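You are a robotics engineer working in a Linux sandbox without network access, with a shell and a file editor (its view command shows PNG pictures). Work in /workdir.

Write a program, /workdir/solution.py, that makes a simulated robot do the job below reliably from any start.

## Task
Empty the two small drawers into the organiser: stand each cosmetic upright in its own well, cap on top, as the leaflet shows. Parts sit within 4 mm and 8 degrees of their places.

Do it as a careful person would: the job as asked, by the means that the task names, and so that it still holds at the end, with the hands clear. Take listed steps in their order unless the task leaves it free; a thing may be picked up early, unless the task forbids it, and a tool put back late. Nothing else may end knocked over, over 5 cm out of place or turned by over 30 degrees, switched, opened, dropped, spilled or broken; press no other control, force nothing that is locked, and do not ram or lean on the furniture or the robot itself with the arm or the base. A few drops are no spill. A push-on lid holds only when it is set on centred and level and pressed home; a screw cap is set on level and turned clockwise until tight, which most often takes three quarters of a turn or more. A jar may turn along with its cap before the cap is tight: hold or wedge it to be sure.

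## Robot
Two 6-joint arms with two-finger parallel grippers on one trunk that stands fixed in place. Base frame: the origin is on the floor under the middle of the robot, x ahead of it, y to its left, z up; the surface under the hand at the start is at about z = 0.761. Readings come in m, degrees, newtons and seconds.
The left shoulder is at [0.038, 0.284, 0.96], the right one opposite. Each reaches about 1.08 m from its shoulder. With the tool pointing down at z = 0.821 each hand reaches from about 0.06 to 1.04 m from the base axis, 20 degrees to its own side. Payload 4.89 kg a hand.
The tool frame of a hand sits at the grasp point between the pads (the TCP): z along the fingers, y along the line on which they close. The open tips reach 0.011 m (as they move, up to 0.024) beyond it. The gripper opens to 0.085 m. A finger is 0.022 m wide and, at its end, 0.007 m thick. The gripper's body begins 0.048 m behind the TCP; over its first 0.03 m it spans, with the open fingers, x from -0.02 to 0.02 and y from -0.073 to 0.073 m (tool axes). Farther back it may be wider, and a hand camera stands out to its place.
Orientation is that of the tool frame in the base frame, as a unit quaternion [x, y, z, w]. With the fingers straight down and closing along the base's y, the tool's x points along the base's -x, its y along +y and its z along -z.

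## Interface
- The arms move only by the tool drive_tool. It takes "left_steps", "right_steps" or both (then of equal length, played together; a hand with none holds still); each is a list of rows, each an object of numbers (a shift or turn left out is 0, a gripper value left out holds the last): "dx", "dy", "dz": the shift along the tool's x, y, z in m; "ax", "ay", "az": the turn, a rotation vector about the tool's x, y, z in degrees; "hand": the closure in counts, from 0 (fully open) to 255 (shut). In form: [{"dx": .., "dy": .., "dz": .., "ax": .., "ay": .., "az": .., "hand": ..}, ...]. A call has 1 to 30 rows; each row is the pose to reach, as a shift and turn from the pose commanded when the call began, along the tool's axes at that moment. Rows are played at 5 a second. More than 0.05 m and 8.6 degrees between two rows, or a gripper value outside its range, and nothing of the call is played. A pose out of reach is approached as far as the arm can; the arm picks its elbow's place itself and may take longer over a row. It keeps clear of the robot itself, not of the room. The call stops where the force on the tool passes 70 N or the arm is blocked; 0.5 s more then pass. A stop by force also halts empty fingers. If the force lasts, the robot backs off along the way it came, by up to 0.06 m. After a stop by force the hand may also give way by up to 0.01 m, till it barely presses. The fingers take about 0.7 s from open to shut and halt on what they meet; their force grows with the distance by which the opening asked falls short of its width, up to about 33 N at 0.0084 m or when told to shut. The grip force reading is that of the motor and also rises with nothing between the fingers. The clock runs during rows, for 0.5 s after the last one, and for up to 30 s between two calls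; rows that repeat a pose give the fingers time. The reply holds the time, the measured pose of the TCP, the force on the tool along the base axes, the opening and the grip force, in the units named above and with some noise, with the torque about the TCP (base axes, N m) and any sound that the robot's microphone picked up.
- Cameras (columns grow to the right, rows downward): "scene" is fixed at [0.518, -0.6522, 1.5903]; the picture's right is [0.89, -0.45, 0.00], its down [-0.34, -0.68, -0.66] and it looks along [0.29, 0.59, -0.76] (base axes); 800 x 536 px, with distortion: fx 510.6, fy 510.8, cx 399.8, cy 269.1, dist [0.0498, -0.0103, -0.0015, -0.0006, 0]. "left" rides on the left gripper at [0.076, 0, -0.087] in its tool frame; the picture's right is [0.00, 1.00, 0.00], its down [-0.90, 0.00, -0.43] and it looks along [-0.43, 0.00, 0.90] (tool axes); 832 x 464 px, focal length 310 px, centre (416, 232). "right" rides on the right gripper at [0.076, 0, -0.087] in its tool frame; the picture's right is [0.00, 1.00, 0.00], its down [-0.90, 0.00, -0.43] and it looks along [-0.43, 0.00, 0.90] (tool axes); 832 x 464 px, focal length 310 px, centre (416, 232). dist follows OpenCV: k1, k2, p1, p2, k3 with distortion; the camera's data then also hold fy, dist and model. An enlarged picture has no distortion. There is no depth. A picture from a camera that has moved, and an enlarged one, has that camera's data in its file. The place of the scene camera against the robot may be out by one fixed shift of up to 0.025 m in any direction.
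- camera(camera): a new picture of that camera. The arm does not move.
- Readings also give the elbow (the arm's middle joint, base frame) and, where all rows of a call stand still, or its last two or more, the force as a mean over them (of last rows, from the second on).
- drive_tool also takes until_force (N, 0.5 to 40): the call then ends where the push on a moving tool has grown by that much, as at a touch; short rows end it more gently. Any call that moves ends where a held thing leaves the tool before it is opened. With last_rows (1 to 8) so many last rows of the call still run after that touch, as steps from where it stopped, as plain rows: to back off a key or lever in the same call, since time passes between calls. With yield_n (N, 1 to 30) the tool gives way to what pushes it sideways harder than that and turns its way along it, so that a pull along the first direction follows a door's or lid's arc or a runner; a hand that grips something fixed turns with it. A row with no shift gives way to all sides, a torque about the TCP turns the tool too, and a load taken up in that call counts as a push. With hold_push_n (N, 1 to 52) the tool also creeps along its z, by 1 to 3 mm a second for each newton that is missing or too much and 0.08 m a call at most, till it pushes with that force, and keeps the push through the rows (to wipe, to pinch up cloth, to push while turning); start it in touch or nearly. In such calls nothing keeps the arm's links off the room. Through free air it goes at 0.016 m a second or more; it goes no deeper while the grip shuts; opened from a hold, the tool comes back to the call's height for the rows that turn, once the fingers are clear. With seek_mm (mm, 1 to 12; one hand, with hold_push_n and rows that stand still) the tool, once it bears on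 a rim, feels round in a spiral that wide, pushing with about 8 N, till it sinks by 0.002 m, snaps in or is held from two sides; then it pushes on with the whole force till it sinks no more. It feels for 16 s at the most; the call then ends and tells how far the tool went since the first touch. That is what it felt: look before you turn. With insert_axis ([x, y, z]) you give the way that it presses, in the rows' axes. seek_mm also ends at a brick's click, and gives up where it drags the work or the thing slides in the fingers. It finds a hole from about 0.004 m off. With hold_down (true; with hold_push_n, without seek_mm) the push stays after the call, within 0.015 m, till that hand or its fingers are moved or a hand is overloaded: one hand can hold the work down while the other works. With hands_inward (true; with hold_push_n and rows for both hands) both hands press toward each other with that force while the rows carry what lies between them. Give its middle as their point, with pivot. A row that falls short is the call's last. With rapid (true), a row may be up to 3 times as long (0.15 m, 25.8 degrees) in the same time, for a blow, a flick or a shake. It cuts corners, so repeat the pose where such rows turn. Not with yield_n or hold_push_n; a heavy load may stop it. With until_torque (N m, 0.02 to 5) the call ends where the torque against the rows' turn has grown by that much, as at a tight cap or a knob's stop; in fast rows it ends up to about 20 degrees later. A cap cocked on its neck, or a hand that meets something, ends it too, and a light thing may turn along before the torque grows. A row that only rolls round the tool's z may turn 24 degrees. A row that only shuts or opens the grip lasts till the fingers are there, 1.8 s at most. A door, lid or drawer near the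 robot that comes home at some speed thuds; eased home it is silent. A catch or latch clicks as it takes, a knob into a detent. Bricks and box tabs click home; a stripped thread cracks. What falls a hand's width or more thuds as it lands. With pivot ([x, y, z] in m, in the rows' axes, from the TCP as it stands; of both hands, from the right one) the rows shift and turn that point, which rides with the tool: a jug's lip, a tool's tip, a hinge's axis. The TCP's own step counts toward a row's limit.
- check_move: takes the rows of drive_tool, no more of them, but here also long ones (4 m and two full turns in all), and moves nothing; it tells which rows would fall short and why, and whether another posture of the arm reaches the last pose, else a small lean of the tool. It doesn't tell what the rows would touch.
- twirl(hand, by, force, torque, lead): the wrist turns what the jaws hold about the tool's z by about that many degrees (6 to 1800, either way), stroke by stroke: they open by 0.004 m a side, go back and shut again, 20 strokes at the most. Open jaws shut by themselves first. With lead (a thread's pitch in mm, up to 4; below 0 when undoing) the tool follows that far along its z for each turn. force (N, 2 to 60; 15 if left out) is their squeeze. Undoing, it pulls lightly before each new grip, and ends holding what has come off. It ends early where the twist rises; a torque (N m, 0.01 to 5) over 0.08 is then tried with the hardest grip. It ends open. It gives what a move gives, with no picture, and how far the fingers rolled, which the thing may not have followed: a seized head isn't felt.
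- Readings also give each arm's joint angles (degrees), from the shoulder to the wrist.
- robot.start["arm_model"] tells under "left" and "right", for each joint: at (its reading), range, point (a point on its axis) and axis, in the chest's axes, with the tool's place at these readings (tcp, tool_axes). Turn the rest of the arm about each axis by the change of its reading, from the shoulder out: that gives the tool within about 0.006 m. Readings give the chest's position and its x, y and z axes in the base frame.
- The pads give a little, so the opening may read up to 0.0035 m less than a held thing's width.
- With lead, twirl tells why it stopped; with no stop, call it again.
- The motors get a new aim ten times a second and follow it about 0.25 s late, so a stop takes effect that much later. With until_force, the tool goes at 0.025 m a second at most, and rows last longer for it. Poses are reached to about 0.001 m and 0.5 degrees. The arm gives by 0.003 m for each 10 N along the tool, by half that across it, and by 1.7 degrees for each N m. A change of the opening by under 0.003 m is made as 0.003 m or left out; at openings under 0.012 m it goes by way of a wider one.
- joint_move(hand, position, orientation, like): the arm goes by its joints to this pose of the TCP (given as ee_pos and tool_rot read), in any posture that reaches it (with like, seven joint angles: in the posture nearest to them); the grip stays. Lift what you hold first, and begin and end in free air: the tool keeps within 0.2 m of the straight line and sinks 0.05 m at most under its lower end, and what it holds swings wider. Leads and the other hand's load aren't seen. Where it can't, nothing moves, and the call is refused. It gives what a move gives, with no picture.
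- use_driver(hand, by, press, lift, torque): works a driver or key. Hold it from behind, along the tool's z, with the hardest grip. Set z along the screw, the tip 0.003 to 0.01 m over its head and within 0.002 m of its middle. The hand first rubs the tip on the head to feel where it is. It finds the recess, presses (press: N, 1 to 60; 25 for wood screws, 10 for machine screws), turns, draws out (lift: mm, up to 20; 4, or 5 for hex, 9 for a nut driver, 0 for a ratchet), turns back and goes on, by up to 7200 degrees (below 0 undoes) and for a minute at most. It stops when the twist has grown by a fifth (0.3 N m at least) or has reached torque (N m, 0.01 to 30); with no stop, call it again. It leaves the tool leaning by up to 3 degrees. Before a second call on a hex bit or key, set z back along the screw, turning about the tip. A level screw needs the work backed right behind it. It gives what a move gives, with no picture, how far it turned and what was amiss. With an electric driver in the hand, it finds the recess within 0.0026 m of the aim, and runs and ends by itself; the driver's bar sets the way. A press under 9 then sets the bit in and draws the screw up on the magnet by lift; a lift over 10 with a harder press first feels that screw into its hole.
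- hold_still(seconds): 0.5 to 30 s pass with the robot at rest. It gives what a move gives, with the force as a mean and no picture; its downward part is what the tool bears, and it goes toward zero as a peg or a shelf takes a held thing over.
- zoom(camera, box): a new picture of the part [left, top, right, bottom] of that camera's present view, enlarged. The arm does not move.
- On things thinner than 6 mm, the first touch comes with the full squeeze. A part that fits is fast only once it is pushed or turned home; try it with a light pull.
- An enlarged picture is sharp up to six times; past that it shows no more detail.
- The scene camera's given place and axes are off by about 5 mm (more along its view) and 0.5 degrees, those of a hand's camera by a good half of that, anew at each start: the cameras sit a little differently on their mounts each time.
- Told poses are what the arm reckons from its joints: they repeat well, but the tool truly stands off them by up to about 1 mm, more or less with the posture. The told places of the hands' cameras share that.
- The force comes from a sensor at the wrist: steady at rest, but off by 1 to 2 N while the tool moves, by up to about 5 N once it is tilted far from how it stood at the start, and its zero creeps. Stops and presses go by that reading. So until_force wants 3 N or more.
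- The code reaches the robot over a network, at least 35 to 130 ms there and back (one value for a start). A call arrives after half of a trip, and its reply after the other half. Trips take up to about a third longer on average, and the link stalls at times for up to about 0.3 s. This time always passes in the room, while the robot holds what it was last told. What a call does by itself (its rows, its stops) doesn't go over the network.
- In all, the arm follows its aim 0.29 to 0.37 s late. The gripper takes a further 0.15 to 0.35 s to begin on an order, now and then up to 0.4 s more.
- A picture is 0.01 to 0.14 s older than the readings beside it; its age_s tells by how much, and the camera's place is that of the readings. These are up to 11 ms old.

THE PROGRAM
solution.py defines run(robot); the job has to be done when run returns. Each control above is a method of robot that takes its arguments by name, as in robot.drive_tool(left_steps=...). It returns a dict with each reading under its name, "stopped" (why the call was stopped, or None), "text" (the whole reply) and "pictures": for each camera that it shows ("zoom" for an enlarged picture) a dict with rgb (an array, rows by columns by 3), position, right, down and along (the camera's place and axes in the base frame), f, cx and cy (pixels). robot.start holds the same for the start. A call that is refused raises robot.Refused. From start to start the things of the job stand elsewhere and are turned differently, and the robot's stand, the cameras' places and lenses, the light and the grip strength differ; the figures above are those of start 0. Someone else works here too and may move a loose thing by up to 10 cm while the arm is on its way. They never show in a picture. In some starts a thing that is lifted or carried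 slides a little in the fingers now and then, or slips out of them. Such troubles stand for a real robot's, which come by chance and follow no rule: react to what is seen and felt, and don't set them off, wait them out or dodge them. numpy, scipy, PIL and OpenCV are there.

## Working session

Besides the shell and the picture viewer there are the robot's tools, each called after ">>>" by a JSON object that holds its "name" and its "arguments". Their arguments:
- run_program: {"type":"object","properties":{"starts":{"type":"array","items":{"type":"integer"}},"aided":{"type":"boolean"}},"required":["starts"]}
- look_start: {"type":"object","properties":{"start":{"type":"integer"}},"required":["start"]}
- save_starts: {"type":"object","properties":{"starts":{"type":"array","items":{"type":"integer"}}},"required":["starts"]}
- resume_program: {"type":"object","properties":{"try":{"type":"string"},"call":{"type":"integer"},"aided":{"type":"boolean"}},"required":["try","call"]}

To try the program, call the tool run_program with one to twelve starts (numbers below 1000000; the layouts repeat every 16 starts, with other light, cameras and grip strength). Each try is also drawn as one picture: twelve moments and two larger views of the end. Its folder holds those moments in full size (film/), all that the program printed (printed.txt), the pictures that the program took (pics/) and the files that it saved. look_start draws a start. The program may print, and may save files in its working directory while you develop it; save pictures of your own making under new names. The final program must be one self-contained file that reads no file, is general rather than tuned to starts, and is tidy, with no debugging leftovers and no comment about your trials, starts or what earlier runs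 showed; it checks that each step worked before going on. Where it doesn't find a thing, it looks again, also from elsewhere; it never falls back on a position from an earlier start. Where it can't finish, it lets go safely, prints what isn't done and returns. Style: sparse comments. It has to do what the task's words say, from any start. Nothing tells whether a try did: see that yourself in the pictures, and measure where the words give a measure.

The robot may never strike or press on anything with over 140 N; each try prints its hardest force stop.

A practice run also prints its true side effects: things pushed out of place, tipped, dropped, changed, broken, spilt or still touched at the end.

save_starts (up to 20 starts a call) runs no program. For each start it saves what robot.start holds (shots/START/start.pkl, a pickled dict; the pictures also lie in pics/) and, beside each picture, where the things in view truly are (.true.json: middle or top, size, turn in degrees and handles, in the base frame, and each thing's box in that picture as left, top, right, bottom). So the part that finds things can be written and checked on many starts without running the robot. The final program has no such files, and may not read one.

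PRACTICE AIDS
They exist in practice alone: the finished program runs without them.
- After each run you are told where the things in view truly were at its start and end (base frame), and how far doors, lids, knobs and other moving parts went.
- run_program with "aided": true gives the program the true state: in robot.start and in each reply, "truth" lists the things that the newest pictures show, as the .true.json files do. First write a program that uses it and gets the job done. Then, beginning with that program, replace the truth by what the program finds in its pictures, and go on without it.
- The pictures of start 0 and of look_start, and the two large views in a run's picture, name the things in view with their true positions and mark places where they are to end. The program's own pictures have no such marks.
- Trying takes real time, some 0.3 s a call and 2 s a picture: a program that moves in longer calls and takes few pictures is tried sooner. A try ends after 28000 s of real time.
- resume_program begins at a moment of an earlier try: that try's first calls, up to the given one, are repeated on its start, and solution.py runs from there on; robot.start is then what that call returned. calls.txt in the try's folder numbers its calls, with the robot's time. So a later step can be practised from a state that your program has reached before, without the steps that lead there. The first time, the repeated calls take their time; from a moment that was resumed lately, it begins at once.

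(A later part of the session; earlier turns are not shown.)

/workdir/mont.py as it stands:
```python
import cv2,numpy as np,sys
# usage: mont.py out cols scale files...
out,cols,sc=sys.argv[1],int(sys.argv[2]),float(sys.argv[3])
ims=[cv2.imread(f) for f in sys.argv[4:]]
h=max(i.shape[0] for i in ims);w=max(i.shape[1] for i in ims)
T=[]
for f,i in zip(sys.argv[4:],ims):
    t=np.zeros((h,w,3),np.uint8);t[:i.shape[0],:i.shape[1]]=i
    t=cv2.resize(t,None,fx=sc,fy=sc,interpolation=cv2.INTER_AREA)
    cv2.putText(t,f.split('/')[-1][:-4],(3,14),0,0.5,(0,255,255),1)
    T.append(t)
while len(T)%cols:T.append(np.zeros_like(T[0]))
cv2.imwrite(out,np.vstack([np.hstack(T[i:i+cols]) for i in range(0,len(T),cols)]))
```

View /workdir/m.png

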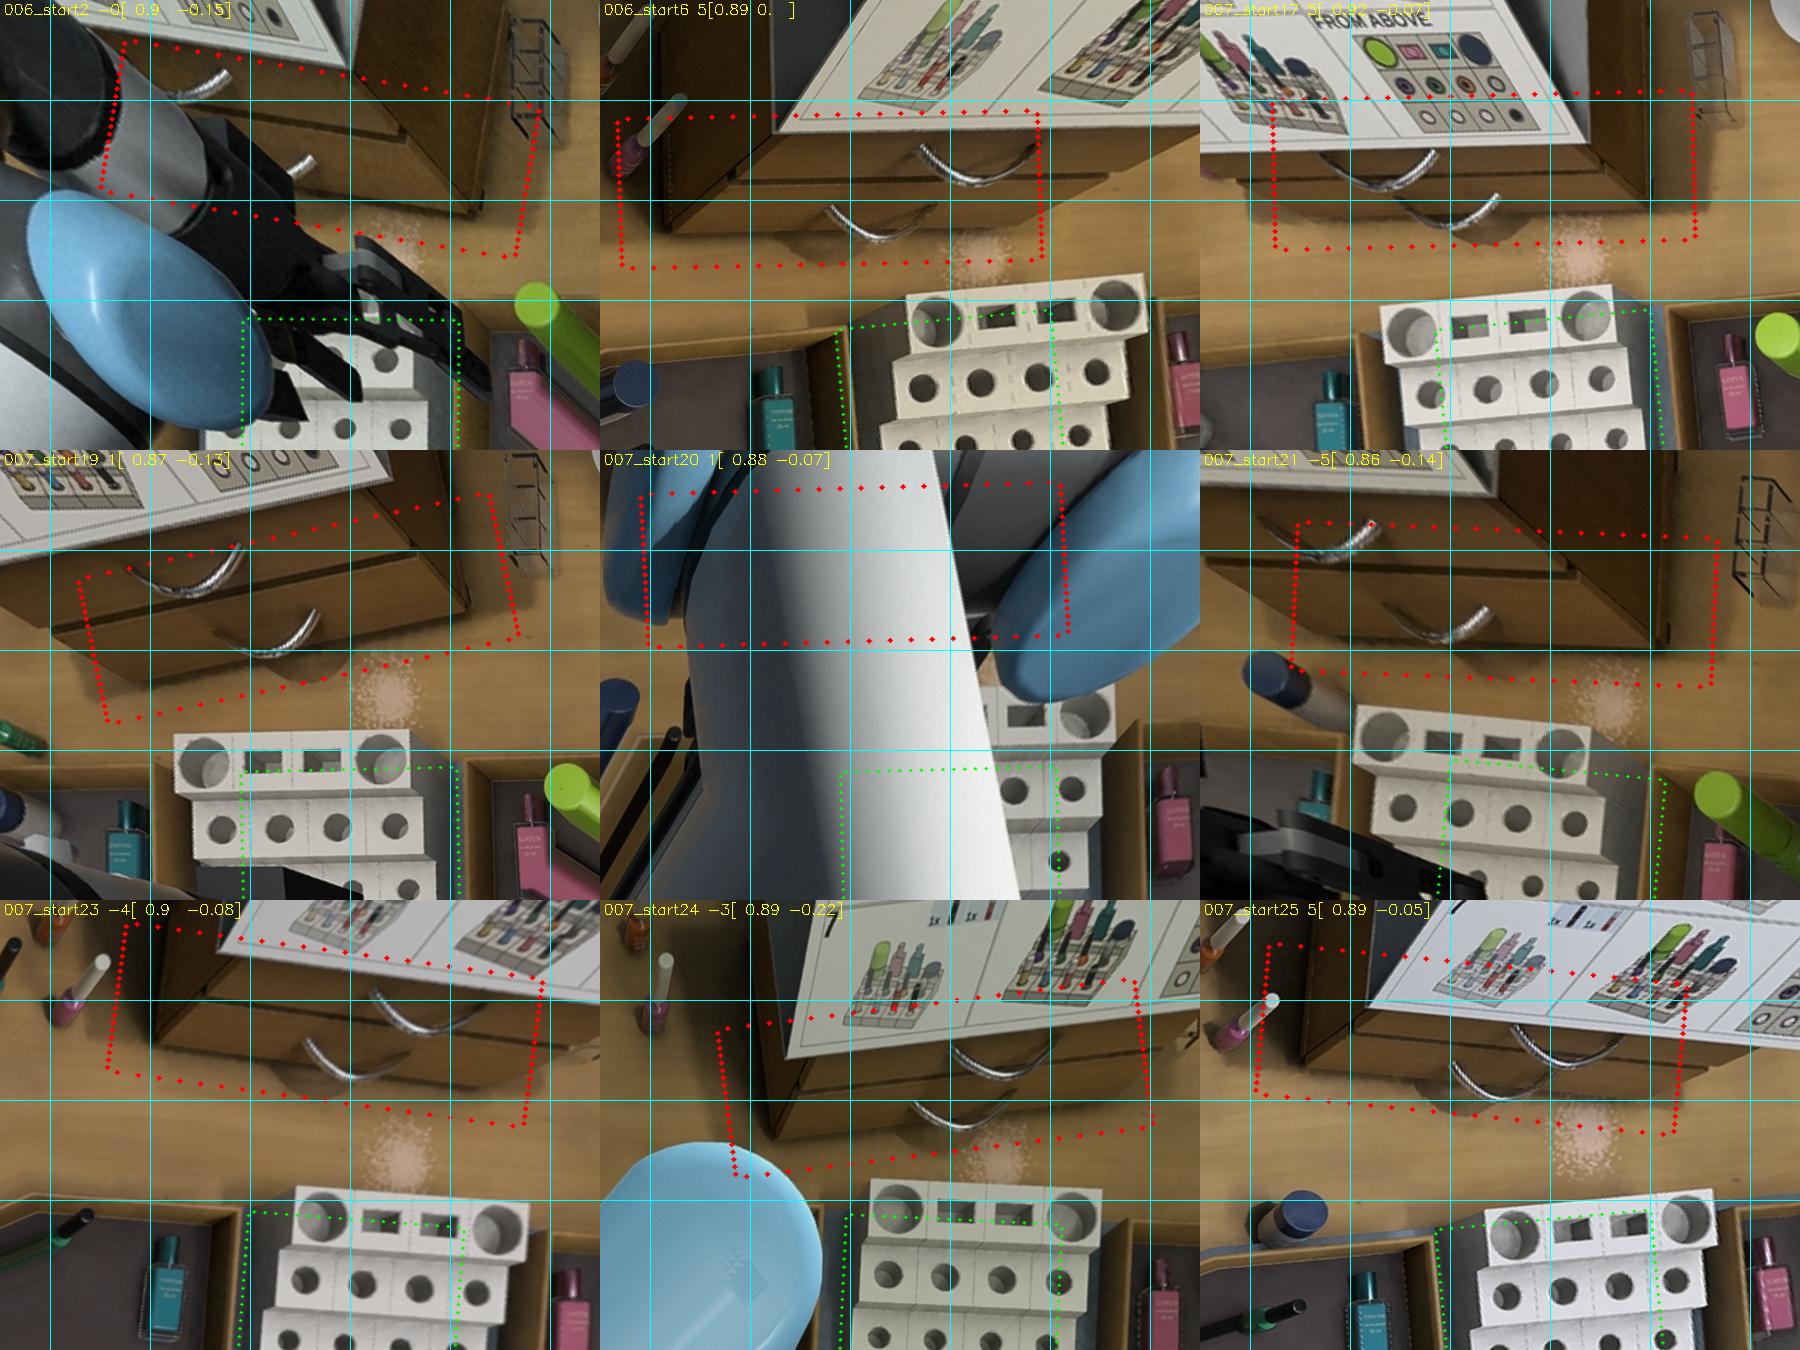

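```bash
cd /workdir
ls runs/003_start3/pics | grep png | tr '\n' ' '; python3 mont.py m.png 4 0.55 $(ls runs/003_start3/pics/*zoom.png | tail -n 20)
```

```text
000_left.png 000_right.png 000_scene.png 002_right.png 003_zoom.png 005_right.png 007_zoom.png 009_right.png 010_zoom.png 013_right.png 014_zoom.png 018_right.png 019_zoom.png 022_right.png 023_zoom.png 025_right.png 026_zoom.png 028_right.png 029_zoom.png 032_right.png 033_zoom.png 035_right.png 036_zoom.png 038_right.png 039_zoom.png 042_left.png 043_zoom.png 045_left.png 046_zoom.png 048_left.png 049_zoom.png 052_left.png 053_zoom.png 055_left.png 056_zoom.png 059_left.png 060_zoom.png 
```

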